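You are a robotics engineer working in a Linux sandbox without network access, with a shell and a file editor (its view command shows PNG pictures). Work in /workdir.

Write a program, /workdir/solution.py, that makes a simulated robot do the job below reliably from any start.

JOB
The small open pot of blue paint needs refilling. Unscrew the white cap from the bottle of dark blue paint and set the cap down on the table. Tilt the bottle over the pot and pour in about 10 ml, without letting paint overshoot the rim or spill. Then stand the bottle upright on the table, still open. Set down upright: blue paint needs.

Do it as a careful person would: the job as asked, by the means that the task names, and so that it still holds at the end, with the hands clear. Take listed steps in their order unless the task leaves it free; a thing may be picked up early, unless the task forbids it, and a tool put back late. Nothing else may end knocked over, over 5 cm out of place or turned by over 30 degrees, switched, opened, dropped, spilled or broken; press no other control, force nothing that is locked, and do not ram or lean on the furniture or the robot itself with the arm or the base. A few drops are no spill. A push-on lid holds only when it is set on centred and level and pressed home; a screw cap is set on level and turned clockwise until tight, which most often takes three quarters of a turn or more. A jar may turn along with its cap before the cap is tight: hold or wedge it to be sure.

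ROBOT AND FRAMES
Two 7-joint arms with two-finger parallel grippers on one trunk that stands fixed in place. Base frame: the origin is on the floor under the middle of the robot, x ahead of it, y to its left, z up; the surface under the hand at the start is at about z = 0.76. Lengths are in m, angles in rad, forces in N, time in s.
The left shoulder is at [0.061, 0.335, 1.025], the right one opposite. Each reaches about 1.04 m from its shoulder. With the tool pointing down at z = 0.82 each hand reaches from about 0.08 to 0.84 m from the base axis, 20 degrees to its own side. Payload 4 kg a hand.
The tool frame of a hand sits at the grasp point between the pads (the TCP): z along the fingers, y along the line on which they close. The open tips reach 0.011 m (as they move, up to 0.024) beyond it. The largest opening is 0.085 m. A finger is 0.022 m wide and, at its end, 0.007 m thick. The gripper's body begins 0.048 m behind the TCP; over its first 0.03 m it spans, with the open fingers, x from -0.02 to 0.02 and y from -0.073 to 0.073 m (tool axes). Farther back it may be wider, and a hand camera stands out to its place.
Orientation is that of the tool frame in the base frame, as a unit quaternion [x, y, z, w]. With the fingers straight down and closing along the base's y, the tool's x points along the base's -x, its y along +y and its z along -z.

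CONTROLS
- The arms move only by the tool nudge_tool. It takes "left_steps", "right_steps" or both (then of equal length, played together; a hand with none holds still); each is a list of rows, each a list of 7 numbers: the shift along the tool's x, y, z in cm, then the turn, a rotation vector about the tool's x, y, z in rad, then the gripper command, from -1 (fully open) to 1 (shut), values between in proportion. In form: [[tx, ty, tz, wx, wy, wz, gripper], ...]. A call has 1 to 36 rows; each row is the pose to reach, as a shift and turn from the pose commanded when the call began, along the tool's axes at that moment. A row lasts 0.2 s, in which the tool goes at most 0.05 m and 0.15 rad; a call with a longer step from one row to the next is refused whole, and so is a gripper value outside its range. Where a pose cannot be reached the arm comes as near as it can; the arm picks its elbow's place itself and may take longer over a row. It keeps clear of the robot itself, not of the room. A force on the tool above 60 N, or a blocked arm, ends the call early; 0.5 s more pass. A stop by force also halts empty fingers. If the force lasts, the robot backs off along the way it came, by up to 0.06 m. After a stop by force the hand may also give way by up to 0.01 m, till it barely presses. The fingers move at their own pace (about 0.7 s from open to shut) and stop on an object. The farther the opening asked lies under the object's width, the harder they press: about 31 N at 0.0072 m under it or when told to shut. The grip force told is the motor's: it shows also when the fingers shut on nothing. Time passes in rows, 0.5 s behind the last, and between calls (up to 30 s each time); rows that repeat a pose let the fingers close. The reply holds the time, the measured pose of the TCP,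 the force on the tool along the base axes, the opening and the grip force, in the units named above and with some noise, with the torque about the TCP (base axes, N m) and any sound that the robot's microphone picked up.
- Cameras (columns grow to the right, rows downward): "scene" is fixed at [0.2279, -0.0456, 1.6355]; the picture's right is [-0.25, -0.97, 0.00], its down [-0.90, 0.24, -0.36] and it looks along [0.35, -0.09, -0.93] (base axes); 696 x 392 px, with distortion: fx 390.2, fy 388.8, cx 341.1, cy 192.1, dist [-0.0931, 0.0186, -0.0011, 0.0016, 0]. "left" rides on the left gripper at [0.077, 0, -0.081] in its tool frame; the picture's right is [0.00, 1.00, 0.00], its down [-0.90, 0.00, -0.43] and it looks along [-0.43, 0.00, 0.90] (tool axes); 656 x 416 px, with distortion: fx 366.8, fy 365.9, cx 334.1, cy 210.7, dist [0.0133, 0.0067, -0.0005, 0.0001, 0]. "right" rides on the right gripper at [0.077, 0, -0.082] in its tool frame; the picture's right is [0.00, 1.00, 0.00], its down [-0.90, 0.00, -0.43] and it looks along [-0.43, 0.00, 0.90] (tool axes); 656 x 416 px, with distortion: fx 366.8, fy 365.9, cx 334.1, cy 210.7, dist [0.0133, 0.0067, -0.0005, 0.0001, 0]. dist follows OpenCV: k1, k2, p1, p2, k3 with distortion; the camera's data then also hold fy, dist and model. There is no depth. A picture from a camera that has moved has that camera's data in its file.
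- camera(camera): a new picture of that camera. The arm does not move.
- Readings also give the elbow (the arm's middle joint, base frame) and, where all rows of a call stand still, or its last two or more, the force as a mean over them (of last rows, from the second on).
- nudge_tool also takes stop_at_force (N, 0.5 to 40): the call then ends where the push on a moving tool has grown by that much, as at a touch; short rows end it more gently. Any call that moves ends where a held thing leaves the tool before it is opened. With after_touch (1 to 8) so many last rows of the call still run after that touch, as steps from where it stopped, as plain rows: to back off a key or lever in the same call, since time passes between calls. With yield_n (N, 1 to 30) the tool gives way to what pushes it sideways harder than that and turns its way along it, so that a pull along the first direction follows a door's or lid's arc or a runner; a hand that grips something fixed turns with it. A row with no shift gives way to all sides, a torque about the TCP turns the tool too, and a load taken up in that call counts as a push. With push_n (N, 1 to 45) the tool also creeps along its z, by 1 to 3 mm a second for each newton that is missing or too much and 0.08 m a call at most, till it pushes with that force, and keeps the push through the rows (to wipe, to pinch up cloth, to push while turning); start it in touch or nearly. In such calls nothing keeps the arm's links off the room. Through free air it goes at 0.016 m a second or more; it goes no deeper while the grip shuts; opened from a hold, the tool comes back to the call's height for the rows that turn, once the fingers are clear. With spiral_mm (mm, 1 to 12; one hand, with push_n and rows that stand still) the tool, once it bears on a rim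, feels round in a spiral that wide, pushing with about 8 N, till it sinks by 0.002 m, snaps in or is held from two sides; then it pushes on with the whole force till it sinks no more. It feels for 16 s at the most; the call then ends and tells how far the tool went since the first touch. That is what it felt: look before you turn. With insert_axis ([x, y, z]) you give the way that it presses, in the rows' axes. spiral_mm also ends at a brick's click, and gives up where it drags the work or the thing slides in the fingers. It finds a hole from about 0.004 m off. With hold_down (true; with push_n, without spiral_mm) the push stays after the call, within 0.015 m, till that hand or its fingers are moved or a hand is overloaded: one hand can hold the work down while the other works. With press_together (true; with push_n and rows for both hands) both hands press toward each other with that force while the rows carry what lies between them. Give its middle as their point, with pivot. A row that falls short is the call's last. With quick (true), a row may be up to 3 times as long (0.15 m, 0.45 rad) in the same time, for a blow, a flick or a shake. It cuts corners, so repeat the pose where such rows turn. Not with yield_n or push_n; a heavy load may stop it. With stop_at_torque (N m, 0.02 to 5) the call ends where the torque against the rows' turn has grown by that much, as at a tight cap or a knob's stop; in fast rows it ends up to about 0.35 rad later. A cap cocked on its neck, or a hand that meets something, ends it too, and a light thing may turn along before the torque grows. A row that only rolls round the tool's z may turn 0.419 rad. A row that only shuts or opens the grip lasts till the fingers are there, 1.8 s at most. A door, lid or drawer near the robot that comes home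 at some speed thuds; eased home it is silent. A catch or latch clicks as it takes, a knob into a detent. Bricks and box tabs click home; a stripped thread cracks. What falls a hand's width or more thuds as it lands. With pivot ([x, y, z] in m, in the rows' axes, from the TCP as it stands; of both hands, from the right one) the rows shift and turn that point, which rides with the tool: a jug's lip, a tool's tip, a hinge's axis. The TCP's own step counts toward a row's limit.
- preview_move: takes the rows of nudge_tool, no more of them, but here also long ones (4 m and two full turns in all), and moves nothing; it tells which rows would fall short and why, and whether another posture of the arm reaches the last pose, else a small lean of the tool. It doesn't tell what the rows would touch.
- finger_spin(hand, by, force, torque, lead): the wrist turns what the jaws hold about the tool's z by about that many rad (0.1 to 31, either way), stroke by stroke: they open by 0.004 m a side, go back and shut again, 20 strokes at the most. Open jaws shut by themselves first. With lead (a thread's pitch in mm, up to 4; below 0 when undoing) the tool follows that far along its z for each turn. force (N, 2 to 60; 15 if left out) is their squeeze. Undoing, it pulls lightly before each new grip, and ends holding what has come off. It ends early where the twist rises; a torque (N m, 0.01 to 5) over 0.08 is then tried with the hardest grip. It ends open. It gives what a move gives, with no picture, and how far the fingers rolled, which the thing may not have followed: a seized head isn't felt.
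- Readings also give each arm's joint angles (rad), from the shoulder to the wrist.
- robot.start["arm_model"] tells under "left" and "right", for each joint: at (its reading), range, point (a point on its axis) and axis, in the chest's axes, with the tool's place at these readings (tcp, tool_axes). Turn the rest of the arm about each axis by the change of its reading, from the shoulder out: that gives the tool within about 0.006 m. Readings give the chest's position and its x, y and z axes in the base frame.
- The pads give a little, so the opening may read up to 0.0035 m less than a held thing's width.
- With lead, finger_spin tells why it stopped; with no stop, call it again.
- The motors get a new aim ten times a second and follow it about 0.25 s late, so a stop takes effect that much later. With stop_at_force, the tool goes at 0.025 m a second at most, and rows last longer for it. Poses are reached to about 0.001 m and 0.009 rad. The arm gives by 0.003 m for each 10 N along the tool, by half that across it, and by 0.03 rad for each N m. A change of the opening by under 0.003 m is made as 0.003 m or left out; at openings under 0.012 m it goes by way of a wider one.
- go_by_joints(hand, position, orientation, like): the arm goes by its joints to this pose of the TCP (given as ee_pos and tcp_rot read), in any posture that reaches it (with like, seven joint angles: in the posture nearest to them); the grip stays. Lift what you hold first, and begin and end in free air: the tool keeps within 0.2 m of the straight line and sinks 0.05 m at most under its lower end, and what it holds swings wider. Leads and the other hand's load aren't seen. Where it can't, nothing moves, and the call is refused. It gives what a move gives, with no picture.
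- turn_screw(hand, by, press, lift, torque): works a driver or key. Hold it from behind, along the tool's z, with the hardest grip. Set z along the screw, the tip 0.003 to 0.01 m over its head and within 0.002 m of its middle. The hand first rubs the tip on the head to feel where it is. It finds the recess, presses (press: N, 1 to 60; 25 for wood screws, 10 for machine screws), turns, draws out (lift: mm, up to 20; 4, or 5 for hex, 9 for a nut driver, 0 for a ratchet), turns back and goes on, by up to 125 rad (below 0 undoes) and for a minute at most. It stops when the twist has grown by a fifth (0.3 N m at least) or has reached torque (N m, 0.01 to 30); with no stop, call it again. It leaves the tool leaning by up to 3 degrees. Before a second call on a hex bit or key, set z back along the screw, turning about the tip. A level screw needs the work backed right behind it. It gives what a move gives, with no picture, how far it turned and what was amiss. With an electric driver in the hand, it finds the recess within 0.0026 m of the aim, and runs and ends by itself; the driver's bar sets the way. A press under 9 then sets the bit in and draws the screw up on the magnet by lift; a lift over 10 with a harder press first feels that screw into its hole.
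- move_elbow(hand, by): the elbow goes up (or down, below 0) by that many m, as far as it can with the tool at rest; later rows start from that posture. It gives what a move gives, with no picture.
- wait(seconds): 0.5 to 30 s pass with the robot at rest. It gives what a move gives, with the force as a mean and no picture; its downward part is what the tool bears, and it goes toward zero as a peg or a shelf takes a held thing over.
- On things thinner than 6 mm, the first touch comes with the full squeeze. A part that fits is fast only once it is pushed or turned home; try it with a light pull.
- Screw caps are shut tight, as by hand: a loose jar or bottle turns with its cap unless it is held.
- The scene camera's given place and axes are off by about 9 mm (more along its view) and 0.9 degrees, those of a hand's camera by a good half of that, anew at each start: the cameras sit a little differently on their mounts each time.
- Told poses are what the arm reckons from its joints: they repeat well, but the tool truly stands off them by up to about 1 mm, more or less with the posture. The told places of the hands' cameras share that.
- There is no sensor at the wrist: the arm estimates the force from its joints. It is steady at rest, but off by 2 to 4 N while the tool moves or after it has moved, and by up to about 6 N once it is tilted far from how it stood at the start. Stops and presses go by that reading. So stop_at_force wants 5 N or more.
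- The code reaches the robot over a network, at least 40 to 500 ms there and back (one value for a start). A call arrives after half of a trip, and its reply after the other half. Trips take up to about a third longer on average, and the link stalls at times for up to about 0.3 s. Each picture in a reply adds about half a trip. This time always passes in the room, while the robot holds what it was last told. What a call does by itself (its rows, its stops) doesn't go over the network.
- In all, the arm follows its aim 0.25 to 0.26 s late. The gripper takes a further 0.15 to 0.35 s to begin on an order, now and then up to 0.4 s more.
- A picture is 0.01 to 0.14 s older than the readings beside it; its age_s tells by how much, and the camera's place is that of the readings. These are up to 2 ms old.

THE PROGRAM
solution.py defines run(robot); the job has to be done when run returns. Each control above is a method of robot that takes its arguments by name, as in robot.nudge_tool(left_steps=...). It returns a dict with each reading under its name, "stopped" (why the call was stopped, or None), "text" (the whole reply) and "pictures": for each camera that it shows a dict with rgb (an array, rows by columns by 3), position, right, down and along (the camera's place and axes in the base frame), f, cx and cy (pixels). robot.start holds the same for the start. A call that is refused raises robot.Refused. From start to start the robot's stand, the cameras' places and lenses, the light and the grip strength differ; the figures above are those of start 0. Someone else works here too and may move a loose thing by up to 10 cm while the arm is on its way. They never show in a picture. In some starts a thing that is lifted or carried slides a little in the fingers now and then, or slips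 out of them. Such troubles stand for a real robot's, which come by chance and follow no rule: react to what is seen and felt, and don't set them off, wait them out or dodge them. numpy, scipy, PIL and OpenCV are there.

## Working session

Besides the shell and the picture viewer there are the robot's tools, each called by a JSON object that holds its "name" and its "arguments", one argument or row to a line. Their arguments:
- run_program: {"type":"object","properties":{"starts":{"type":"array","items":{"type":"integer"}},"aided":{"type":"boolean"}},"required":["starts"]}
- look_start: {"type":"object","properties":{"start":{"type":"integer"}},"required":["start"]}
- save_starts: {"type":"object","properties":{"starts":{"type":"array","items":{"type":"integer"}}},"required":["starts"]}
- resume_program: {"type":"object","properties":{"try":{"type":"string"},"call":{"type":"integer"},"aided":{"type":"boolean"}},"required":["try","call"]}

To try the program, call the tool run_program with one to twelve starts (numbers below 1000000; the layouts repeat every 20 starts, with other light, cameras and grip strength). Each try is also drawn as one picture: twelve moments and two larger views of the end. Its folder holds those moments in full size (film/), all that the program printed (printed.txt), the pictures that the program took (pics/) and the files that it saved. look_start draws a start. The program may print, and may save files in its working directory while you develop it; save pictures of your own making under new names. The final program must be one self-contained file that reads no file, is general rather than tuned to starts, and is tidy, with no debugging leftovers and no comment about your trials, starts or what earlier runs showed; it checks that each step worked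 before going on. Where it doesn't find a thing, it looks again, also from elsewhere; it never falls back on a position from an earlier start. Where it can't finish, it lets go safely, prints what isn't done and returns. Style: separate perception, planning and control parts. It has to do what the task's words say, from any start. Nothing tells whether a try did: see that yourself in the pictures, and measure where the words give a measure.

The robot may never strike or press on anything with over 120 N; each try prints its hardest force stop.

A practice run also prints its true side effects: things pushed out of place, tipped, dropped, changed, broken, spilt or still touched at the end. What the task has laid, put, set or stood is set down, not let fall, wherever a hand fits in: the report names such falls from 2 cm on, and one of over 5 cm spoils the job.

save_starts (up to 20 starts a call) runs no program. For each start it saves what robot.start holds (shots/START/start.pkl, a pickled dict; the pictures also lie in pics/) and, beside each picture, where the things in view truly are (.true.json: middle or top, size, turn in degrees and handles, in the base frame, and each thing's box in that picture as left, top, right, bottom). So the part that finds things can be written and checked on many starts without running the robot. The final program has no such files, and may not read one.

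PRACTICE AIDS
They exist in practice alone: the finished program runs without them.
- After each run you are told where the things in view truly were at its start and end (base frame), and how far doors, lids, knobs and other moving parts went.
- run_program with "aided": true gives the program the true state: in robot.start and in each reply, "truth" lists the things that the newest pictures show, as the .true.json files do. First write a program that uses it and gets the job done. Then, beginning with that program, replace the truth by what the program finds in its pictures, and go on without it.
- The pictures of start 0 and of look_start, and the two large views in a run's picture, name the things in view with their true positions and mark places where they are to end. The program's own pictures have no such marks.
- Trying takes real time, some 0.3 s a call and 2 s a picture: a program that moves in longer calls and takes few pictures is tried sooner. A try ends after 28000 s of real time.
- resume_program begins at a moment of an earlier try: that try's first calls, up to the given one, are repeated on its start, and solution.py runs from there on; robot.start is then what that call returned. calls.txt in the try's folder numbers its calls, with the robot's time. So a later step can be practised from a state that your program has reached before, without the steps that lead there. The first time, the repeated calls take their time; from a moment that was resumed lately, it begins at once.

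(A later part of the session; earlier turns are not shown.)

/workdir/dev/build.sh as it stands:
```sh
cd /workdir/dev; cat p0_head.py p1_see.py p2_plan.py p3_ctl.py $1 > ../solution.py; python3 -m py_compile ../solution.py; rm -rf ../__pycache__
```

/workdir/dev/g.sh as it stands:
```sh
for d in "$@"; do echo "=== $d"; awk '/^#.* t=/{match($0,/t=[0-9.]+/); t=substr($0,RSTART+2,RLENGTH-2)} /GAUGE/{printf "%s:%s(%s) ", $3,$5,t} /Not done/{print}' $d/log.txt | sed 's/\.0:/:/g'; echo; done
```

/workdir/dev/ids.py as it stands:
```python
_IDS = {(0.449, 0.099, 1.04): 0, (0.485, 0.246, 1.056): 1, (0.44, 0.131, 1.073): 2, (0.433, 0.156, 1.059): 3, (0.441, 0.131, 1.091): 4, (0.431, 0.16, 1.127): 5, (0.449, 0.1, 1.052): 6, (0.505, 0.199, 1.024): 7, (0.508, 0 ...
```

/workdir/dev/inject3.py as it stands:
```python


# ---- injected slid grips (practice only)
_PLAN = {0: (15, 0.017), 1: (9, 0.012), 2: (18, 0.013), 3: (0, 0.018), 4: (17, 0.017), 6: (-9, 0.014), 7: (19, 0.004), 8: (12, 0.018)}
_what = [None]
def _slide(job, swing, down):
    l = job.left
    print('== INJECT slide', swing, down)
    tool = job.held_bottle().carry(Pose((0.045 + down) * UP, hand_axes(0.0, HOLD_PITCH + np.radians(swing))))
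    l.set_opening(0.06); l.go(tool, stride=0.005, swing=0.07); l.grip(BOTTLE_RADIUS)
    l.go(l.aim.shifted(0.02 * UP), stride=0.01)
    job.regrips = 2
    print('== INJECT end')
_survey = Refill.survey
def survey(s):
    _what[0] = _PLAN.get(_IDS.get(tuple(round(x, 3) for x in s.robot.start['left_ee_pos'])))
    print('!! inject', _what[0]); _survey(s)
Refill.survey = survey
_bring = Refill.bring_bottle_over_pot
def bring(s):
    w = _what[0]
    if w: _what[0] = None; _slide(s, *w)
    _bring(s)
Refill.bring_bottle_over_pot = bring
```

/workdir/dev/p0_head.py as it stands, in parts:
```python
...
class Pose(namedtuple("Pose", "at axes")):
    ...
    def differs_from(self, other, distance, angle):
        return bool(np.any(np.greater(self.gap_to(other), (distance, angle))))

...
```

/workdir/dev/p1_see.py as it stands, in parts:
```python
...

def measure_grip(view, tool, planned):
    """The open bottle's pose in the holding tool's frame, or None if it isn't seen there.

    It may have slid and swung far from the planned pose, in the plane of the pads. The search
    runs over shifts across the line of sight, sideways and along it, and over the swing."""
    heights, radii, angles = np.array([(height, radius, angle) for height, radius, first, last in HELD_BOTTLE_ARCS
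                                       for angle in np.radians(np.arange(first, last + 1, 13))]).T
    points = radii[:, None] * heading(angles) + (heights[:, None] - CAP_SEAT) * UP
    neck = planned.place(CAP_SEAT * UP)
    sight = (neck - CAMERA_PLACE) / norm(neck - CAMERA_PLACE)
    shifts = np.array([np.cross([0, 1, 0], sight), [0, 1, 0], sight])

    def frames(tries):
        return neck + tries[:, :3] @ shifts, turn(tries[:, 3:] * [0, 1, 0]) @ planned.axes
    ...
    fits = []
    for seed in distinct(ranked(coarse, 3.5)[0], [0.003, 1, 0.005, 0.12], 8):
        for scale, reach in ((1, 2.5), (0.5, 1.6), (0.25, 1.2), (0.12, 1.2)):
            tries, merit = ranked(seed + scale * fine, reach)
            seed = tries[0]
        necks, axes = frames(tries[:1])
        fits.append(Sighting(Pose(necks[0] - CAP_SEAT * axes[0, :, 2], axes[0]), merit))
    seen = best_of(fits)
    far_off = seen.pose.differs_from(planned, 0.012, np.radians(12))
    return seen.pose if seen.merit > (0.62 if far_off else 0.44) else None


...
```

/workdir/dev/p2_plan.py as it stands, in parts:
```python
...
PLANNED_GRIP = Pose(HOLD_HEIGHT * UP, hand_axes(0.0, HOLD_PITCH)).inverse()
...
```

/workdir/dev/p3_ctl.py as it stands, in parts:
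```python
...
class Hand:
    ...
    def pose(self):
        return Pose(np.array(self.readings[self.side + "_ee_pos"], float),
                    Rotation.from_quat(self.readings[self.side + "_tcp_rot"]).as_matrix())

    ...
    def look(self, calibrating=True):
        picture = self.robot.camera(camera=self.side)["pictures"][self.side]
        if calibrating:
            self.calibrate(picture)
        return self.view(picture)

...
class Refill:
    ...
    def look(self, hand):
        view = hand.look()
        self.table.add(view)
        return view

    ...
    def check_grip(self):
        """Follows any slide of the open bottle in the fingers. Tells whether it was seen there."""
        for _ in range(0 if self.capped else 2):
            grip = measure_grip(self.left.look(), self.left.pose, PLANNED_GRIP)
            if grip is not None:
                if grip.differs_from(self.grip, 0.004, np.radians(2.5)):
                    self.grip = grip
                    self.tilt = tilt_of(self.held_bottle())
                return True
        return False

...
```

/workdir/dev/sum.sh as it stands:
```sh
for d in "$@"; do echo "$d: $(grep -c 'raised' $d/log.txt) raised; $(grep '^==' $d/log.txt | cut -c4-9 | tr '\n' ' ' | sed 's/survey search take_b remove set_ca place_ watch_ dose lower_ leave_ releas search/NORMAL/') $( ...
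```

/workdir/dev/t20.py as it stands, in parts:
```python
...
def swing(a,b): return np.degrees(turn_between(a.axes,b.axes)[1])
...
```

{"name": "run_program", "arguments": {
  "starts": [0,1,2,3,4,6,7,8],
  "aided": true
}}

```text
start 0: the program ran to its end; ended at 226 s after 150 calls; force stops 0; side effects: none; picture: runs/029_start0/film.png
truly, at the start (base frame, m): blue paint bottle middle [0.49, 0.0, 0.81], turned -90.0 degrees; blue paint pot middle [0.49, -0.15, 0.774], turned -90.0 degrees; craft table top [0.72, -0.15, 0.76], turned -90.0 degrees; paint bottle cap middle [0.49, 0.0, 0.856], turned -90.0 degrees; small mixing cup middle [0.645, 0.195, 0.78], turned -90.0 degrees; bare oval cement stone middle [0.65, 0.31, 0.769], turned -102.0 degrees; pink pot lid middle [0.75, 0.185, 0.784], turned -90.0 degrees; left table drawer middle [0.519, 0.23, 0.659], slid to 0.0 (shut 0.0, open 0.32); paint bottle cap middle [0.815, 0.075, 0.856], turned -78.0 degrees; pink paint pot middle [0.75, 0.185, 0.773], turned -90.0 degrees; wooden stirring stick middle [0.703, 0.27, 0.761], turned -94.0 degrees; teal pot lid middle [0.765, 0.26, 0.784], turned -90.0 degrees; white paint bottle middle [0.815, 0.075, 0.81], turned -78.0 degrees; teal paint pot middle [0.765, 0.26, 0.773], turned -90.0 degrees
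truly, at the end (base frame, m): blue paint bottle middle [0.489, 0.002, 0.81], turned -90.0 degrees; blue paint pot middle [0.49, -0.15, 0.774], turned -90.0 degrees; craft table top [0.72, -0.15, 0.76], turned -90.0 degrees; paint bottle cap middle [0.4, -0.095, 0.767], turned -90.0 degrees; small mixing cup middle [0.645, 0.195, 0.78], turned -90.0 degrees; slate blue oval stone middle [0.728, -0.17, 0.77], turned -87.0 degrees; turntable plate middle [0.68, -0.42, 0.788], turned to -0.0 degrees (shut 0.0, open 360.0); bare oval cement stone middle [0.65, 0.31, 0.769], turned -102.0 degrees; painting turntable middle [0.68, -0.42, 0.77], turned -90.0 degrees; left table drawer middle [0.519, 0.23, 0.659], slid to 0.0 (shut 0.0, open 0.32); pink pot lid middle [0.75, 0.185, 0.784], turned -90.0 degrees; cotton swab middle [0.741, -0.335, 0.762], turned -100.0 degrees; pink paint pot middle [0.75, 0.185, 0.773], turned -90.0 degrees; paper towel middle [0.738, -0.138, 0.76], its own corners [[0.607, 0.01, 0.76], [0.589, -0.269, 0.76], [0.869, -0.287, 0.76], [0.887, -0.007, 0.76]], 100% lying open; wooden stirring stick middle [0.703, 0.27, 0.761], turned -94.0 degrees; paint bottle cap middle [0.815, 0.075, 0.856], turned -78.0 degrees
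truly, parts that move: left table drawer slides from 0 (shut) to 320 (open) mm: 0 at the start, 0 to 0 on the way, 0 at the end; turntable plate turns from 0 (shut) to 360 (open) degrees: -0 at the start, -0 to -0 on the way, -0 at the end; right table drawer slides from 0 (shut) to 320 (open) mm: 0 at the start, 0 to 0 on the way, 0 at the end
!! inject (15, 0.017)
!! dose 11.01
Done: 11.0 ml poured.

start 1: the program ran to its end; ended at 148 s after 152 calls; force stops 0; side effects: none; picture: runs/029_start1/film.png
truly, at the start (base frame, m): blue paint bottle middle [0.59, 0.05, 0.81], turned -90.0 degrees; blue paint pot middle [0.59, -0.1, 0.774], turned -90.0 degrees; craft table top [0.82, -0.1, 0.76], turned -90.0 degrees; paint bottle cap middle [0.59, 0.05, 0.856], turned -90.0 degrees; small mixing cup middle [0.745, 0.245, 0.78], turned -90.0 degrees; bare oval cement stone middle [0.75, 0.36, 0.769], turned -102.0 degrees; left table drawer middle [0.619, 0.28, 0.659], slid to 0.0 (shut 0.0, open 0.32); wooden stirring stick middle [0.803, 0.32, 0.761], turned -94.0 degrees
truly, at the end (base frame, m): blue paint bottle middle [0.59, 0.052, 0.81], turned -90.0 degrees; blue paint pot middle [0.59, -0.1, 0.774], turned -90.0 degrees; craft table top [0.82, -0.1, 0.76], turned -90.0 degrees; paint bottle cap middle [0.517, -0.055, 0.767], turned -90.0 degrees; small mixing cup middle [0.745, 0.245, 0.78], turned -90.0 degrees; turntable plate middle [0.78, -0.37, 0.788], turned to -0.0 degrees (shut 0.0, open 360.0); slate blue oval stone middle [0.828, -0.12, 0.77], turned -87.0 degrees; painting turntable middle [0.78, -0.37, 0.77], turned -90.0 degrees; pink pot lid middle [0.85, 0.235, 0.784], turned -90.0 degrees; cotton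 swab middle [0.841, -0.285, 0.762], turned -100.0 degrees; pink paint pot middle [0.85, 0.235, 0.773], turned -90.0 degrees; wooden stirring stick middle [0.803, 0.32, 0.761], turned -94.0 degrees; paper towel middle [0.838, -0.088, 0.76], its own corners [[0.707, 0.061, 0.76], [0.689, -0.219, 0.76], [0.969, -0.237, 0.76], [0.987, 0.043, 0.76]], 100% lying open; cotton swab middle [0.863, -0.285, 0.762], turned -93.0 degrees; paint bottle cap middle [0.915, 0.125, 0.856], turned -78.0 degrees; cotton swab middle [0.885, -0.285, 0.762], turned -86.0 degrees
truly, parts that move: left table drawer slides from 0 (shut) to 320 (open) mm: 0 at the start, 0 to 0 on the way, 0 at the end; turntable plate turns from 0 (shut) to 360 (open) degrees: -0 at the start, -0 to -0 on the way, -0 at the end
!! inject (9, 0.012)
!! dose 10.11
Done: 10.1 ml poured.

start 2: the program ran to its end; ended at 167 s after 155 calls; force stops 0; side effects: none; picture: runs/029_start2/film.png
truly, at the start (base frame, m): blue paint bottle middle [0.54, 0.05, 0.81], turned -90.0 degrees; blue paint pot middle [0.54, -0.1, 0.774], turned -90.0 degrees; craft table top [0.77, -0.1, 0.76], turned -90.0 degrees; paint bottle cap middle [0.54, 0.05, 0.856], turned -90.0 degrees; turntable plate middle [0.73, -0.37, 0.788], turned to -0.0 degrees (shut 0.0, open 360.0); painting turntable middle [0.73, -0.37, 0.77], turned -90.0 degrees; small mixing cup middle [0.695, 0.245, 0.78], turned -90.0 degrees; cotton swab middle [0.791, -0.285, 0.762], turned -100.0 degrees; slate blue oval stone middle [0.778, -0.12, 0.77], turned -87.0 degrees; cotton swab middle [0.813, -0.285, 0.762], turned -93.0 degrees; black round stone middle [0.7, -0.53, 0.77], turned -82.0 degrees; paper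 towel middle [0.788, -0.088, 0.76], its own corners [[0.657, 0.06, 0.76], [0.639, -0.219, 0.76], [0.919, -0.237, 0.76], [0.937, 0.043, 0.76]], 100% lying open; cotton swab middle [0.835, -0.285, 0.762], turned -86.0 degrees
truly, at the end (base frame, m): blue paint bottle middle [0.54, 0.051, 0.81], turned -90.0 degrees; blue paint pot middle [0.54, -0.1, 0.774], turned -90.0 degrees; craft table top [0.77, -0.1, 0.76], turned -90.0 degrees; paint bottle cap middle [0.445, -0.04, 0.767], turned -90.0 degrees; small mixing cup middle [0.695, 0.245, 0.78], turned -90.0 degrees; turntable plate middle [0.73, -0.37, 0.788], turned to -0.0 degrees (shut 0.0, open 360.0); slate blue oval stone middle [0.778, -0.12, 0.77], turned -87.0 degrees; painting turntable middle [0.73, -0.37, 0.77], turned -90.0 degrees; bare oval cement stone middle [0.7, 0.36, 0.769], turned -102.0 degrees; pink pot lid middle [0.8, 0.235, 0.784], turned -90.0 degrees; cotton swab middle [0.791, -0.285, 0.762], turned -100.0 degrees; pink paint pot middle [0.8, 0.235, 0.773], turned -90.0 degrees; paper towel middle [0.788, -0.088, 0.76], its own corners [[0.657, 0.06, 0.76], [0.639, -0.219, 0.76], [0.919, -0.237, 0.76], [0.937, 0.043, 0.76]], 100% lying open; wooden stirring stick middle [0.753, 0.32, 0.761], turned -94.0 degrees; paint bottle cap middle [0.865, 0.125, 0.856], turned -78.0 degrees; cotton swab middle [0.813, -0.285, 0.762], turned -93.0 degrees
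truly, parts that move: turntable plate turns from 0 (shut) to 360 (open) degrees: -0 at the start, -0 to -0 on the way, -0 at the end
!! inject (18, 0.013)
!! dose 10.25
Done: 10.2 ml poured.

start 3: the program ran to its end; ended at 176 s after 130 calls; force stops 0; side effects: none; picture: runs/029_start3/film.png
truly, at the start (base frame, m): blue paint bottle middle [0.49, 0.0, 0.81], turned -90.0 degrees; blue paint pot middle [0.49, -0.15, 0.774], turned -90.0 degrees; craft table top [0.72, -0.15, 0.76], turned -90.0 degrees; paint bottle cap middle [0.49, 0.0, 0.856], turned -90.0 degrees; small mixing cup middle [0.645, 0.195, 0.78], turned -90.0 degrees; bare oval cement stone middle [0.65, 0.31, 0.769], turned -102.0 degrees; wooden stirring stick middle [0.703, 0.27, 0.761], turned -94.0 degrees; pink pot lid middle [0.75, 0.185, 0.784], turned -90.0 degrees; pink paint pot middle [0.75, 0.185, 0.773], turned -90.0 degrees; paint bottle cap middle [0.815, 0.075, 0.856], turned -78.0 degrees; teal pot lid middle [0.765, 0.26, 0.784], turned -90.0 degrees; rough round cement cast middle [0.655, 0.41, 0.77], turned -60.0 degrees
truly, at the end (base frame, m): blue paint bottle middle [0.489, -0.001, 0.81], turned -90.0 degrees; blue paint pot middle [0.49, -0.15, 0.774], turned -90.0 degrees; craft table top [0.72, -0.15, 0.76], turned -90.0 degrees; paint bottle cap middle [0.417, -0.105, 0.767], turned -90.0 degrees; small mixing cup middle [0.645, 0.195, 0.78], turned -90.0 degrees; slate blue oval stone middle [0.728, -0.17, 0.77], turned -87.0 degrees; turntable plate middle [0.68, -0.42, 0.788], turned to -0.0 degrees (shut 0.0, open 360.0); bare oval cement stone middle [0.65, 0.31, 0.769], turned -102.0 degrees; painting turntable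 middle [0.68, -0.42, 0.77], turned -90.0 degrees; pink pot lid middle [0.75, 0.185, 0.784], turned -90.0 degrees; cotton swab middle [0.741, -0.335, 0.762], turned -100.0 degrees; paper towel middle [0.738, -0.138, 0.76], its own corners [[0.607, 0.01, 0.76], [0.589, -0.269, 0.76], [0.869, -0.287, 0.76], [0.887, -0.007, 0.76]], 100% lying open; wooden stirring stick middle [0.703, 0.27, 0.761], turned -94.0 degrees; pink paint pot middle [0.75, 0.185, 0.773], turned -90.0 degrees; cotton swab middle [0.763, -0.335, 0.762], turned -93.0 degrees; paint bottle cap middle [0.815, 0.075, 0.856], turned -78.0 degrees
truly, parts that move: turntable plate turns from 0 (shut) to 360 (open) degrees: -0 at the start, -0 to -0 on the way, -0 at the end
!! inject (0, 0.018)
!! dose 10.14
Done: 10.1 ml poured.

start 4: the program ran to its end; ended at 165 s after 161 calls; force stops 0; side effects: none; picture: runs/029_start4/film.png
truly, at the start (base frame, m): blue paint bottle middle [0.59, 0.05, 0.81], turned -90.0 degrees; blue paint pot middle [0.59, -0.1, 0.774], turned -90.0 degrees; craft table top [0.82, -0.1, 0.76], turned -90.0 degrees; paint bottle cap middle [0.59, 0.05, 0.856], turned -90.0 degrees; turntable plate middle [0.78, -0.37, 0.788], turned to -0.0 degrees (shut 0.0, open 360.0); painting turntable middle [0.78, -0.37, 0.77], turned -90.0 degrees
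truly, at the end (base frame, m): blue paint bottle middle [0.589, 0.05, 0.81], turned -90.0 degrees; blue paint pot middle [0.59, -0.1, 0.774], turned -90.0 degrees; craft table top [0.82, -0.1, 0.76], turned -90.0 degrees; small mixing cup middle [0.745, 0.245, 0.78], turned -90.0 degrees; paint bottle cap middle [0.491, -0.035, 0.767], turned -90.0 degrees; turntable plate middle [0.78, -0.37, 0.788], turned to -0.0 degrees (shut 0.0, open 360.0); slate blue oval stone middle [0.828, -0.12, 0.77], turned -87.0 degrees; painting turntable middle [0.78, -0.37, 0.77], turned -90.0 degrees; bare oval cement stone middle [0.75, 0.36, 0.769], turned -102.0 degrees; pink pot lid middle [0.85, 0.235, 0.784], turned -90.0 degrees; cotton swab middle [0.841, -0.285, 0.762], turned -100.0 degrees; paper towel middle [0.838, -0.088, 0.76], its own corners [[0.707, 0.06, 0.76], [0.689, -0.219, 0.76], [0.969, -0.237, 0.76], [0.987, 0.043, 0.76]], 100% lying open; pink paint pot middle [0.85, 0.235, 0.773], turned -90.0 degrees; wooden stirring stick middle [0.803, 0.32, 0.761], turned -94.0 degrees; cotton swab middle [0.863, -0.285, 0.762], turned -93.0 degrees; paint bottle cap middle [0.915, 0.125, 0.856], turned -78.0 degrees
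truly, parts that move: turntable plate turns from 0 (shut) to 360 (open) degrees: -0 at the start, -0 to -0 on the way, -0 at the end; left table drawer slides from 0 (shut) to 320 (open) mm: 0 at the start, 0 to 0 on the way, 0 at the end
!! inject (17, 0.017)
!! dose 10.13
Done: 10.1 ml poured.

start 6: the program ran to its end; ended at 344 s after 246 calls; force stops 0; side effects: none; picture: runs/029_start6/film.png
truly, at the start (base frame, m): blue paint bottle middle [0.49, 0.0, 0.81], turned -90.0 degrees; blue paint pot middle [0.49, -0.15, 0.774], turned -90.0 degrees; craft table top [0.72, -0.15, 0.76], turned -90.0 degrees; paint bottle cap middle [0.49, 0.0, 0.856], turned -90.0 degrees; small mixing cup middle [0.645, 0.195, 0.78], turned -90.0 degrees; turntable plate middle [0.68, -0.42, 0.788], turned to -0.0 degrees (shut 0.0, open 360.0); slate blue oval stone middle [0.728, -0.17, 0.77], turned -87.0 degrees; painting turntable middle [0.68, -0.42, 0.77], turned -90.0 degrees; cotton swab middle [0.741, -0.335, 0.762], turned -100.0 degrees; paper towel middle [0.738, -0.138, 0.76], its own corners [[0.607, 0.01, 0.76], [0.589, -0.269, 0.76], [0.869, -0.287, 0.76], [0.887, -0.007, 0.76]], 100% lying open; cotton swab middle [0.763, -0.335, 0.762], turned -93.0 degrees; bare oval cement stone middle [0.65, 0.31, 0.769], turned -102.0 degrees; pink pot lid middle [0.75, 0.185, 0.784], turned -90.0 degrees; cotton swab middle [0.785, -0.335, 0.762], turned -86.0 degrees; paint bottle cap middle [0.815, 0.075, 0.856], turned -78.0 degrees; pink and white dotting tool middle [0.803, -0.206, 0.766], turned 4.0 degrees
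truly, at the end (base frame, m): blue paint bottle middle [0.492, -0.002, 0.81], turned -89.0 degrees; blue paint pot middle [0.49, -0.15, 0.774], turned -90.0 degrees; craft table top [0.72, -0.15, 0.76], turned -90.0 degrees; small mixing cup middle [0.645, 0.195, 0.78], turned -90.0 degrees; paint bottle cap middle [0.4, -0.096, 0.767], turned -90.0 degrees; turntable plate middle [0.68, -0.42, 0.788], turned to -0.0 degrees (shut 0.0, open 360.0); slate blue oval stone middle [0.728, -0.17, 0.77], turned -87.0 degrees; bare oval cement stone middle [0.65, 0.31, 0.769], turned -102.0 degrees; painting turntable middle [0.68, -0.42, 0.77], turned -90.0 degrees; pink pot lid middle [0.75, 0.185, 0.784], turned -90.0 degrees; cotton swab middle [0.741, -0.335, 0.762], turned -100.0 degrees; wooden stirring stick middle [0.703, 0.27, 0.761], turned -94.0 degrees; pink paint pot middle [0.75, 0.185, 0.773], turned -90.0 degrees; paper towel middle [0.738, -0.138, 0.76], its own corners [[0.607, 0.01, 0.76], [0.589, -0.269, 0.76], [0.869, -0.287, 0.76], [0.887, -0.007, 0.76]], 100% lying open; paint bottle cap middle [0.815, 0.075, 0.856], turned -78.0 degrees; cotton swab middle [0.763, -0.335, 0.762], turned -93.0 degrees
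truly, parts that move: turntable plate turns from 0 (shut) to 360 (open) degrees: -0 at the start, -0 to -0 on the way, -0 at the end
!! inject (-9, 0.014)
!! dose 0.00
!! dose 9.94
Done: 9.9 ml poured.

start 7: the program ran to its end; ended at 171 s after 162 calls; force stops 0; side effects: none; picture: runs/029_start7/film.png
truly, at the start (base frame, m): blue paint bottle middle [0.59, 0.05, 0.81], turned -90.0 degrees; blue paint pot middle [0.59, -0.1, 0.774], turned -90.0 degrees; craft table top [0.82, -0.1, 0.76], turned -90.0 degrees; paint bottle cap middle [0.59, 0.05, 0.856], turned -90.0 degrees; small mixing cup middle [0.745, 0.245, 0.78], turned -90.0 degrees; bare oval cement stone middle [0.75, 0.36, 0.769], turned -102.0 degrees; left table drawer middle [0.619, 0.28, 0.659], slid to 0.0 (shut 0.0, open 0.32); wooden stirring stick middle [0.803, 0.32, 0.761], turned -94.0 degrees; pink pot lid middle [0.85, 0.235, 0.784], turned -90.0 degrees; pink paint pot middle [0.85, 0.235, 0.773], turned -90.0 degrees; rough round cement cast middle [0.755, 0.46, 0.77], turned -60.0 degrees; teal pot lid middle [0.865, 0.31, 0.784], turned -90.0 degrees; paint bottle cap middle [0.915, 0.125, 0.856], turned -78.0 degrees
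truly, at the end (base frame, m): blue paint bottle middle [0.59, 0.05, 0.81], turned -90.0 degrees; blue paint pot middle [0.59, -0.1, 0.774], turned -90.0 degrees; craft table top [0.82, -0.1, 0.76], turned -90.0 degrees; paint bottle cap middle [0.514, -0.06, 0.767], turned -90.0 degrees; small mixing cup middle [0.745, 0.245, 0.78], turned -90.0 degrees; turntable plate middle [0.78, -0.37, 0.788], turned to -0.0 degrees (shut 0.0, open 360.0); slate blue oval stone middle [0.828, -0.12, 0.77], turned -87.0 degrees; painting turntable middle [0.78, -0.37, 0.77], turned -90.0 degrees; pink pot lid middle [0.85, 0.235, 0.784], turned -90.0 degrees; cotton swab middle [0.841, -0.285, 0.762], turned -100.0 degrees; paper towel middle [0.838, -0.088, 0.76], its own corners [[0.707, 0.06, 0.76], [0.689, -0.219, 0.76], [0.969, -0.237, 0.76], [0.987, 0.043, 0.76]], 100% lying open; pink paint pot middle [0.85, 0.235, 0.773], turned -90.0 degrees; wooden stirring stick middle [0.803, 0.32, 0.761], turned -94.0 degrees; cotton swab middle [0.863, -0.285, 0.762], turned -93.0 degrees; paint bottle cap middle [0.915, 0.125, 0.856], turned -78.0 degrees; cotton swab middle [0.885, -0.285, 0.762], turned -86.0 degrees
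truly, parts that move: left table drawer slides from 0 (shut) to 320 (open) mm: 0 at the start, 0 to 0 on the way, 0 at the end; turntable plate turns from 0 (shut) to 360 (open) degrees: -0 at the start, -0 to -0 on the way, -0 at the end
!! inject (19, 0.004)
!! dose 10.57
Done: 10.6 ml poured.

start 8: the program ran to its end; ended at 187 s after 141 calls; force stops 0; side effects: none; picture: runs/029_start8/film.png
truly, at the start (base frame, m): blue paint bottle middle [0.54, 0.05, 0.81], turned -90.0 degrees; blue paint pot middle [0.54, -0.1, 0.774], turned -90.0 degrees; craft table top [0.77, -0.1, 0.76], turned -90.0 degrees; paint bottle cap middle [0.54, 0.05, 0.856], turned -90.0 degrees; small mixing cup middle [0.695, 0.245, 0.78], turned -90.0 degrees; bare oval cement stone middle [0.7, 0.36, 0.769], turned -102.0 degrees; pink pot lid middle [0.8, 0.235, 0.784], turned -90.0 degrees; wooden stirring stick middle [0.753, 0.32, 0.761], turned -94.0 degrees; pink paint pot middle [0.8, 0.235, 0.773], turned -90.0 degrees; paint bottle cap middle [0.865, 0.125, 0.856], turned -78.0 degrees; teal pot lid middle [0.815, 0.31, 0.784], turned -90.0 degrees; teal paint pot middle [0.815, 0.31, 0.773], turned -90.0 degrees; rough round cement cast middle [0.705, 0.46, 0.77], turned -60.0 degrees; white paint bottle middle [0.865, 0.125, 0.81], turned -78.0 degrees; yellow pot lid middle [0.825, 0.385, 0.784], turned -90.0 degrees; yellow paint pot middle [0.825, 0.385, 0.773], turned -90.0 degrees
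truly, at the end (base frame, m): blue paint bottle middle [0.541, 0.05, 0.81], turned -90.0 degrees; blue paint pot middle [0.54, -0.1, 0.774], turned -90.0 degrees; craft table top [0.77, -0.1, 0.76], turned -90.0 degrees; paint bottle cap middle [0.445, -0.04, 0.767], turned -90.0 degrees; small mixing cup middle [0.695, 0.245, 0.78], turned -90.0 degrees; turntable plate middle [0.73, -0.37, 0.788], turned to -0.0 degrees (shut 0.0, open 360.0); slate blue oval stone middle [0.778, -0.12, 0.77], turned -87.0 degrees; bare oval cement stone middle [0.7, 0.36, 0.769], turned -102.0 degrees; painting turntable middle [0.73, -0.37, 0.77], turned -90.0 degrees; pink pot lid middle [0.8, 0.235, 0.784], turned -90.0 degrees; pink paint pot middle [0.8, 0.235, 0.773], turned -90.0 degrees; cotton swab middle [0.791, -0.285, 0.762], turned -100.0 degrees; wooden stirring stick middle [0.753, 0.32, 0.761], turned -94.0 degrees; paper towel middle [0.788, -0.088, 0.76], its own corners [[0.657, 0.06, 0.76], [0.639, -0.219, 0.76], [0.919, -0.237, 0.76], [0.937, 0.043, 0.76]], 100% lying open; paint bottle cap middle [0.865, 0.125, 0.856], turned -78.0 degrees; cotton swab middle [0.813, -0.285, 0.762], turned -93.0 degrees
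truly, parts that move: turntable plate turns from 0 (shut) to 360 (open) degrees: -0 at the start, -0 to -0 on the way, -0 at the end
!! inject (12, 0.018)
!! dose 10.46
Done: 10.5 ml poured.
```

```bash
cd /workdir/runs; sh ../dev/sum.sh 029_start*; for d in 029_start0 029_start6; do echo == $d; awk '/== INJECT end/{on=1} on' $d/log.txt | grep -E "measure_grip|^==|preview|TRUE blue paint bottle" | uniq | cut -c1-110 | head -40; done; sh ../dev/g.sh 029_start0
```

```text
029_start0: 0 raised; survey search take_b remove twist_ place_ watch_ INJECT INJECT dose let_pa let_pa lower_ leave_ releas search  onset 91.2 cut 94.7 8.14 flow 0.00 T 0.63 !! inject (15, 0.017) !! dose 11.01 Done: 11.0 ml poured. 
029_start1: 0 raised; survey search take_b remove twist_ place_ watch_ INJECT INJECT dose let_pa lower_ leave_ releas search  onset 93.7 cut 93.7 8.27 flow 0.96 T 0.17 !! inject (9, 0.012) !! dose 10.11 Done: 10.1 ml poured. 
029_start2: 0 raised; survey search take_b remove twist_ place_ watch_ INJECT INJECT dose let_pa lower_ leave_ releas search  onset 91.3 cut 95.3 8.06 flow 0.59 T 0.33 !! inject (18, 0.013) !! dose 10.25 Done: 10.2 ml poured. 
029_start3: 0 raised; survey search take_b remove twist_ place_ watch_ INJECT INJECT dose let_pa lower_ leave_ releas search  onset 92.7 cut 95.7 8.05 flow 0.75 T 0.47 !! inject (0, 0.018) !! dose 10.14 Done: 10.1 ml poured. 
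029_start4: 0 raised; survey search take_b remove twist_ place_ watch_ INJECT INJECT dose let_pa lower_ leave_ releas search  onset 91.7 cut 97.4 8.15 flow 0.62 T 0.27 !! inject (17, 0.017) !! dose 10.13 Done: 10.1 ml poured. 
029_start6: 0 raised; survey search take_b remove twist_ place_ watch_ INJECT INJECT dose let_pa let_pa let_pa let_pa lower_ releas take_b watch_ dose let_pa lower_ leave_ releas search  onset 94.0 cut 96.9 7.93 flow 0.74 T 0.67 !! inject (-9, 0.014) !! dose 0.00 !! dose 9.94 Done: 9.9 ml poured. 
029_start7: 0 raised; survey search take_b remove twist_ place_ watch_ INJECT INJECT dose let_pa lower_ leave_ releas search  onset 90.4 cut 95.4 8.48 flow 0.34 T 0.27 !! inject (19, 0.004) !! dose 10.57 Done: 10.6 ml poured. 
029_start8: 0 raised; survey search take_b remove twist_ place_ watch_ INJECT INJECT dose let_pa lower_ leave_ releas search  onset 90.7 cut 97.6 8.14 flow 0.74 T 0.50 !! inject (12, 0.018) !! dose 10.46 Done: 10.5 ml poured. 
== 029_start0
== INJECT end
#37 preview every row is in reach
      TRUE blue paint bottle (0.489, 0.0, 0.829) 0
      TRUE blue paint bottle (0.531, -0.114, 0.822) 36
== dose
== let_paint_run
    measure_grip [-58.2   0.6  27.5] z[ 91.   0. -42.]
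#47 preview every row is in reach
      TRUE blue paint bottle (0.518, -0.126, 0.84) 40
      TRUE blue paint bottle (0.518, -0.126, 0.841) 40
    measure_grip [-58.4   0.1  27.7] z[ 91.   0. -42.]
      TRUE blue paint bottle (0.52, -0.124, 0.838) 44
      TRUE blue paint bottle (0.519, -0.124, 0.839) 44
    measure_grip [-55.6   0.2  27.5] z[ 90.   0. -43.]
      TRUE blue paint bottle (0.522, -0.122, 0.838) 47
      TRUE blue paint bottle (0.522, -0.123, 0.838) 47
    measure_grip [-57.9   0.4  28.1] z[ 91.   0. -42.]
      TRUE blue paint bottle (0.522, -0.121, 0.836) 51
    measure_grip [-53.9   0.6  28.6] z[ 89.   0. -46.]
#60 preview every row is in reach
      TRUE blue paint bottle (0.525, -0.118, 0.834) 55
    measure_grip [-55.4   0.8  27.1] z[ 90.   0. -44.]
      TRUE blue paint bottle (0.526, -0.117, 0.832) 59
    measure_grip [-55.2   0.5  27.4] z[ 90.   0. -44.]
      TRUE blue paint bottle (0.527, -0.117, 0.83) 63
    measure_grip [-55.1   0.5  27.5] z[ 90.   0. -45.]
      TRUE blue paint bottle (0.528, -0.116, 0.827) 67
      TRUE blue paint bottle (0.528, -0.116, 0.828) 67
    measure_grip [-55.    0.4  27.7] z[ 89.   0. -45.]
      TRUE blue paint bottle (0.528, -0.115, 0.825) 71
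    measure_grip [-55.1   0.5  27.9] z[ 90.   0. -44.]
      TRUE blue paint bottle (0.529, -0.115, 0.823) 75
    measure_grip [-55.    0.4  27.5] z[ 90.   0. -44.]
      TRUE blue paint bottle (0.529, -0.115, 0.824) 79
    measure_grip [-55.3   0.6  27.6] z[ 90.   0. -44.]
      TRUE blue paint bottle (0.53, -0.115, 0.824) 81
      TRUE blue paint bottle (0.53, -0.115, 0.825) 81
    measure_grip [-55.2   0.6  27.2] z[ 90.   0. -44.]
      TRUE blue paint bottle (0.529, -0.115, 0.825) 83
      TRUE blue paint bottle (0.53, -0.115, 0.825) 83
== 029_start6
== INJECT end
#37 preview every row is in reach
      TRUE blue paint bottle (0.532, -0.112, 0.828) 59
== dose
== let_paint_run
    measure_grip [-60.3  -0.4   0.1] z[100.   0.   0.]
#47 preview every row is in reach
      TRUE blue paint bottle (0.526, -0.117, 0.828) 63
      TRUE blue paint bottle (0.526, -0.118, 0.828) 63
    measure_grip [-60.2  -0.5   0.8] z[100.   0.   0.]
      TRUE blue paint bottle (0.527, -0.117, 0.825) 67
      TRUE blue paint bottle (0.526, -0.118, 0.825) 67
      TRUE blue paint bottle (0.526, -0.117, 0.825) 67
    measure_grip [-60.4  -0.2   1.2] z[100.   0.   0.]
      TRUE blue paint bottle (0.527, -0.117, 0.823) 71
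      TRUE blue paint bottle (0.527, -0.117, 0.822) 71
    measure_grip [-60.7  -0.4   0.8] z[100.   0.   0.]
      TRUE blue paint bottle (0.528, -0.116, 0.82) 75
      TRUE blue paint bottle (0.527, -0.116, 0.82) 75
    measure_grip [-59.9   0.    1.1] z[100.   0.   0.]
      TRUE blue paint bottle (0.527, -0.116, 0.822) 79
      TRUE blue paint bottle (0.527, -0.116, 0.821) 79
    measure_grip [-60.3  -0.1   1. ] z[100.   0.   0.]
      TRUE blue paint bottle (0.527, -0.116, 0.823) 81
    measure_grip [-60.2  -0.2   1.1] z[100.   0.   0.]
      TRUE blue paint bottle (0.528, -0.116, 0.824) 83
    measure_grip [-59.9  -0.1   1.5] z[100.   0.  -0.]
      TRUE blue paint bottle (0.527, -0.117, 0.824) 84
    measure_grip [-59.7  -0.4   0.8] z[100.   0.   0.]
      TRUE blue paint bottle (0.528, -0.117, 0.825) 87
    measure_grip [-60.    0.2   1.1] z[100.   0.   0.]
      TRUE blue paint bottle (0.527, -0.117, 0.825) 89
    measure_grip None
      TRUE blue paint bottle (0.526, -0.118, 0.827) 64
    measure_grip [-60.3  -0.4   0.6] z[100.   0.   0.]
      TRUE blue paint bottle (0.528, -0.117, 0.825) 89
== let_paint_run
    measure_grip None
      TRUE blue paint bottle (0.526, -0.118, 0.827) 64
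    measure_grip [-60.4  -0.2   0.5] z[100.   0.   0.]
=== 029_start0
50:-0.02(105.7) 40:0.38(109.7) 44:0.38(112.5) 48:0.38(116.1) 52:0.45(119.0) 53.2:0.38(122.4) 57.2:0.36(125.2) 61.2:0.30(128.1) 65.2:0.34(131.0) 69.2:0.36(134.1) 73.2:0.39(137.0) 77.2:0.39(140.0) 79.2:0.43(142.8) 81.2:0.44(145.6) 83.2:0.40(148.4) 85.2:0.43(151.5) 87.2:0.37(154.4) 89.2:-0.19(157.3) 91.2:1.65(160.2) 91.2:1.76(160.2) 91.2:2.34(160.2) 92.7:2.98(163.3) 92.7:3.61(163.3) 92.7:4.00(163.3) 92.7:4.45(163.3) 92.7:5.16(163.3) 92.7:5.31(163.3) 92.7:8.20(182.8) 92.7:8.26(182.8) 92.7:8.58(182.8) 94.7:7.71(186.9) 
```

```bash
cd /workdir/dev; python3 - <<'E'
p=open('p1_see.py').read()
p=p.replace('def measure_grip(view, tool, planned):','def measure_grip(view, tool, planned, last):',1)
p=p.replace('''    runs over shifts across the line of sight, sideways and along it, and over the swing."""
''','''    runs over shifts across the line of sight, sideways and along it, and over the swing. A pose
    far from the last known one has to fit better to be believed."""
''',1)
p=p.replace('far_off = seen.pose.differs_from(planned, 0.012, np.radians(12))','far_off = seen.pose.differs_from(last, 0.012, np.radians(12))',1)
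open('p1_see.py','w').write(p)
c=open('p3_ctl.py').read()
c=c.replace('measure_grip(self.left.look(), self.left.pose, PLANNED_GRIP)','measure_grip(self.left.look(), self.left.pose, PLANNED_GRIP, self.grip)',1)
open('p3_ctl.py','w').write(c)
E
sed -i 's/^_PLAN = .*/_PLAN = {6: (-9, 0.014), 9: (18, 0.016), 10: (14, 0.018), 11: (8, 0.02)}/' inject3.py; sh build.sh "devwrap.py ids.py inject3.py"
```

```text
(no output)
```

{"name": "run_program", "arguments": {
  "starts": [6,9,10,11],
  "aided": true
}}

```text
start 6: the program ran to its end; ended at 188 s after 122 calls; force stops 0; side effects: none; picture: runs/030_start6/film.png
truly, at the start (base frame, m): blue paint bottle middle [0.49, 0.0, 0.81], turned -90.0 degrees; blue paint pot middle [0.49, -0.15, 0.774], turned -90.0 degrees; craft table top [0.72, -0.15, 0.76], turned -90.0 degrees; paint bottle cap middle [0.49, 0.0, 0.856], turned -90.0 degrees; small mixing cup middle [0.645, 0.195, 0.78], turned -90.0 degrees; turntable plate middle [0.68, -0.42, 0.788], turned to -0.0 degrees (shut 0.0, open 360.0); slate blue oval stone middle [0.728, -0.17, 0.77], turned -87.0 degrees; painting turntable middle [0.68, -0.42, 0.77], turned -90.0 degrees; cotton swab middle [0.741, -0.335, 0.762], turned -100.0 degrees; paper towel middle [0.738, -0.138, 0.76], its own corners [[0.607, 0.01, 0.76], [0.589, -0.269, 0.76], [0.869, -0.287, 0.76], [0.887, -0.007, 0.76]], 100% lying open; cotton swab middle [0.763, -0.335, 0.762], turned -93.0 degrees; bare oval cement stone middle [0.65, 0.31, 0.769], turned -102.0 degrees; pink pot lid middle [0.75, 0.185, 0.784], turned -90.0 degrees; cotton swab middle [0.785, -0.335, 0.762], turned -86.0 degrees; paint bottle cap middle [0.815, 0.075, 0.856], turned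 -78.0 degrees; pink and white dotting tool middle [0.803, -0.206, 0.766], turned 4.0 degrees
truly, at the end (base frame, m): blue paint bottle middle [0.491, -0.002, 0.81], turned -89.0 degrees; blue paint pot middle [0.49, -0.15, 0.774], turned -90.0 degrees; craft table top [0.72, -0.15, 0.76], turned -90.0 degrees; paint bottle cap middle [0.415, -0.106, 0.767], turned -89.0 degrees; small mixing cup middle [0.645, 0.195, 0.78], turned -90.0 degrees; slate blue oval stone middle [0.728, -0.17, 0.77], turned -87.0 degrees; turntable plate middle [0.68, -0.42, 0.788], turned to -0.0 degrees (shut 0.0, open 360.0); bare oval cement stone middle [0.65, 0.31, 0.769], turned -102.0 degrees; painting turntable middle [0.68, -0.42, 0.77], turned -90.0 degrees; pink pot lid middle [0.75, 0.185, 0.784], turned -90.0 degrees; cotton swab middle [0.741, -0.335, 0.762], turned -100.0 degrees; wooden stirring stick middle [0.703, 0.27, 0.761], turned -94.0 degrees; pink paint pot middle [0.75, 0.185, 0.773], turned -90.0 degrees; paper towel middle [0.738, -0.138, 0.76], its own corners [[0.607, 0.01, 0.76], [0.589, -0.269, 0.76], [0.869, -0.287, 0.76], [0.887, -0.007, 0.76]], 100% lying open; cotton swab middle [0.763, -0.335, 0.762], turned -93.0 degrees; paint bottle cap middle [0.815, 0.075, 0.856], turned -78.0 degrees
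truly, parts that move: turntable plate turns from 0 (shut) to 360 (open) degrees: -0 at the start, -0 to -0 on the way, -0 at the end
!! inject (-9, 0.014)
!! dose 10.09
Done: 10.1 ml poured.

start 9: the program ran to its end; ended at 202 s after 172 calls; force stops 0; side effects: none; picture: runs/030_start9/film.png
truly, at the start (base frame, m): blue paint bottle middle [0.49, 0.0, 0.81], turned -90.0 degrees; blue paint pot middle [0.49, -0.15, 0.774], turned -90.0 degrees; craft table top [0.72, -0.15, 0.76], turned -90.0 degrees; paint bottle cap middle [0.49, 0.0, 0.856], turned -90.0 degrees; small mixing cup middle [0.645, 0.195, 0.78], turned -90.0 degrees; turntable plate middle [0.68, -0.42, 0.788], turned to -0.0 degrees (shut 0.0, open 360.0); slate blue oval stone middle [0.728, -0.17, 0.77], turned -87.0 degrees; cotton swab middle [0.741, -0.335, 0.762], turned -100.0 degrees; bare oval cement stone middle [0.65, 0.31, 0.769], turned -102.0 degrees; cotton swab middle [0.763, -0.335, 0.762], turned -93.0 degrees; paper towel middle [0.738, -0.138, 0.76], its own corners [[0.607, 0.01, 0.76], [0.589, -0.269, 0.76], [0.869, -0.287, 0.76], [0.887, -0.007, 0.76]], 100% lying open; pink pot lid middle [0.75, 0.185, 0.784], turned -90.0 degrees; wooden stirring stick middle [0.703, 0.27, 0.761], turned -94.0 degrees
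truly, at the end (base frame, m): blue paint bottle middle [0.488, 0.002, 0.81], turned -90.0 degrees; blue paint pot middle [0.49, -0.15, 0.774], turned -90.0 degrees; craft table top [0.72, -0.15, 0.76], turned -90.0 degrees; paint bottle cap middle [0.409, -0.1, 0.767], turned -90.0 degrees; small mixing cup middle [0.645, 0.195, 0.78], turned -90.0 degrees; turntable plate middle [0.68, -0.42, 0.788], turned to -0.0 degrees (shut 0.0, open 360.0); slate blue oval stone middle [0.728, -0.17, 0.77], turned -87.0 degrees; painting turntable middle [0.68, -0.42, 0.77], turned -90.0 degrees; pink pot lid middle [0.75, 0.185, 0.784], turned -90.0 degrees; cotton swab middle [0.741, -0.335, 0.762], turned -100.0 degrees; paper towel middle [0.738, -0.138, 0.76], its own corners [[0.607, 0.01, 0.76], [0.589, -0.269, 0.76], [0.869, -0.287, 0.76], [0.887, -0.007, 0.76]], 100% lying open; pink paint pot middle [0.75, 0.185, 0.773], turned -90.0 degrees; wooden stirring stick middle [0.703, 0.27, 0.761], turned -94.0 degrees; cotton swab middle [0.763, -0.335, 0.762], turned -93.0 degrees; paint bottle cap middle [0.815, 0.075, 0.856], turned -78.0 degrees; cotton swab middle [0.785, -0.335, 0.762], turned -86.0 degrees
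truly, parts that move: turntable plate turns from 0 (shut) to 360 (open) degrees: -0 at the start, -0 to -0 on the way, -0 at the end
!! inject (18, 0.016)
!! dose 9.10
Done: 9.1 ml poured.

start 10: the program ran to its end; ended at 185 s after 142 calls; force stops 0; side effects: none; picture: runs/030_start10/film.png
truly, at the start (base frame, m): blue paint bottle middle [0.59, 0.05, 0.81], turned -90.0 degrees; blue paint pot middle [0.59, -0.1, 0.774], turned -90.0 degrees; craft table top [0.82, -0.1, 0.76], turned -90.0 degrees; paint bottle cap middle [0.59, 0.05, 0.856], turned -90.0 degrees
truly, at the end (base frame, m): blue paint bottle middle [0.591, 0.051, 0.81], turned -90.0 degrees; blue paint pot middle [0.59, -0.1, 0.774], turned -90.0 degrees; craft table top [0.82, -0.1, 0.76], turned -90.0 degrees; paint bottle cap middle [0.516, -0.055, 0.767], turned -89.0 degrees; small mixing cup middle [0.745, 0.245, 0.78], turned -90.0 degrees; slate blue oval stone middle [0.828, -0.12, 0.77], turned -87.0 degrees; turntable plate middle [0.78, -0.37, 0.788], turned to -0.0 degrees (shut 0.0, open 360.0); bare oval cement stone middle [0.75, 0.36, 0.769], turned -102.0 degrees; painting turntable middle [0.78, -0.37, 0.77], turned -90.0 degrees; pink pot lid middle [0.85, 0.235, 0.784], turned -90.0 degrees; cotton swab middle [0.841, -0.285, 0.762], turned -100.0 degrees; pink paint pot middle [0.85, 0.235, 0.773], turned -90.0 degrees; paper towel middle [0.838, -0.088, 0.76], its own corners [[0.707, 0.06, 0.76], [0.689, -0.219, 0.76], [0.969, -0.237, 0.76], [0.987, 0.043, 0.76]], 100% lying open; wooden stirring stick middle [0.803, 0.32, 0.761], turned -94.0 degrees; paint bottle cap middle [0.915, 0.125, 0.856], turned -78.0 degrees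; cotton swab middle [0.863, -0.285, 0.762], turned -93.0 degrees
truly, parts that move: left table drawer slides from 0 (shut) to 320 (open) mm: 0 at the start, 0 to 0 on the way, 0 at the end; turntable plate turns from 0 (shut) to 360 (open) degrees: -0 at the start, -0 to -0 on the way, -0 at the end
!! inject (14, 0.018)
!! dose 10.46
Done: 10.5 ml poured.

start 11: the program ran to its end; ended at 157 s after 158 calls; force stops 0; side effects: none; picture: runs/030_start11/film.png
truly, at the start (base frame, m): blue paint bottle middle [0.54, 0.05, 0.81], turned -90.0 degrees; blue paint pot middle [0.54, -0.1, 0.774], turned -90.0 degrees; craft table top [0.77, -0.1, 0.76], turned -90.0 degrees; paint bottle cap middle [0.54, 0.05, 0.856], turned -90.0 degrees; small mixing cup middle [0.695, 0.245, 0.78], turned -90.0 degrees; bare oval cement stone middle [0.7, 0.36, 0.769], turned -102.0 degrees; pink pot lid middle [0.8, 0.235, 0.784], turned -90.0 degrees; wooden stirring stick middle [0.753, 0.32, 0.761], turned -94.0 degrees; pink paint pot middle [0.8, 0.235, 0.773], turned -90.0 degrees; paint bottle cap middle [0.865, 0.125, 0.856], turned -78.0 degrees; teal pot lid middle [0.815, 0.31, 0.784], turned -90.0 degrees; teal paint pot middle [0.815, 0.31, 0.773], turned -90.0 degrees; white paint bottle middle [0.865, 0.125, 0.81], turned -78.0 degrees; rough round cement cast middle [0.705, 0.46, 0.77], turned -60.0 degrees; yellow pot lid middle [0.825, 0.385, 0.784], turned -90.0 degrees; paint palette middle [0.818, -0.028, 0.767], turned -96.0 degrees
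truly, at the end (base frame, m): blue paint bottle middle [0.54, 0.05, 0.81], turned -91.0 degrees; blue paint pot middle [0.54, -0.1, 0.774], turned -90.0 degrees; craft table top [0.77, -0.1, 0.76], turned -90.0 degrees; paint bottle cap middle [0.446, -0.041, 0.767], turned -90.0 degrees; small mixing cup middle [0.695, 0.245, 0.78], turned -90.0 degrees; slate blue oval stone middle [0.778, -0.12, 0.77], turned -87.0 degrees; turntable plate middle [0.73, -0.37, 0.788], turned to -0.0 degrees (shut 0.0, open 360.0); bare oval cement stone middle [0.7, 0.36, 0.769], turned -102.0 degrees; pink pot lid middle [0.8, 0.235, 0.784], turned -90.0 degrees; painting turntable middle [0.73, -0.37, 0.77], turned -90.0 degrees; pink paint pot middle [0.8, 0.235, 0.773], turned -90.0 degrees; wooden stirring stick middle [0.753, 0.32, 0.761], turned -94.0 degrees; cotton swab middle [0.791, -0.285, 0.762], turned -100.0 degrees; paper towel middle [0.788, -0.088, 0.76], its own corners [[0.657, 0.061, 0.76], [0.639, -0.219, 0.76], [0.919, -0.237, 0.76], [0.937, 0.043, 0.76]], 100% lying open; paint bottle cap middle [0.865, 0.125, 0.856], turned -78.0 degrees; cotton swab middle [0.813, -0.285, 0.762], turned -93.0 degrees
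truly, parts that move: turntable plate turns from 0 (shut) to 360 (open) degrees: -0 at the start, -0 to -0 on the way, -0 at the end
!! inject (8, 0.02)
!! dose 10.69
Done: 10.7 ml poured.
```

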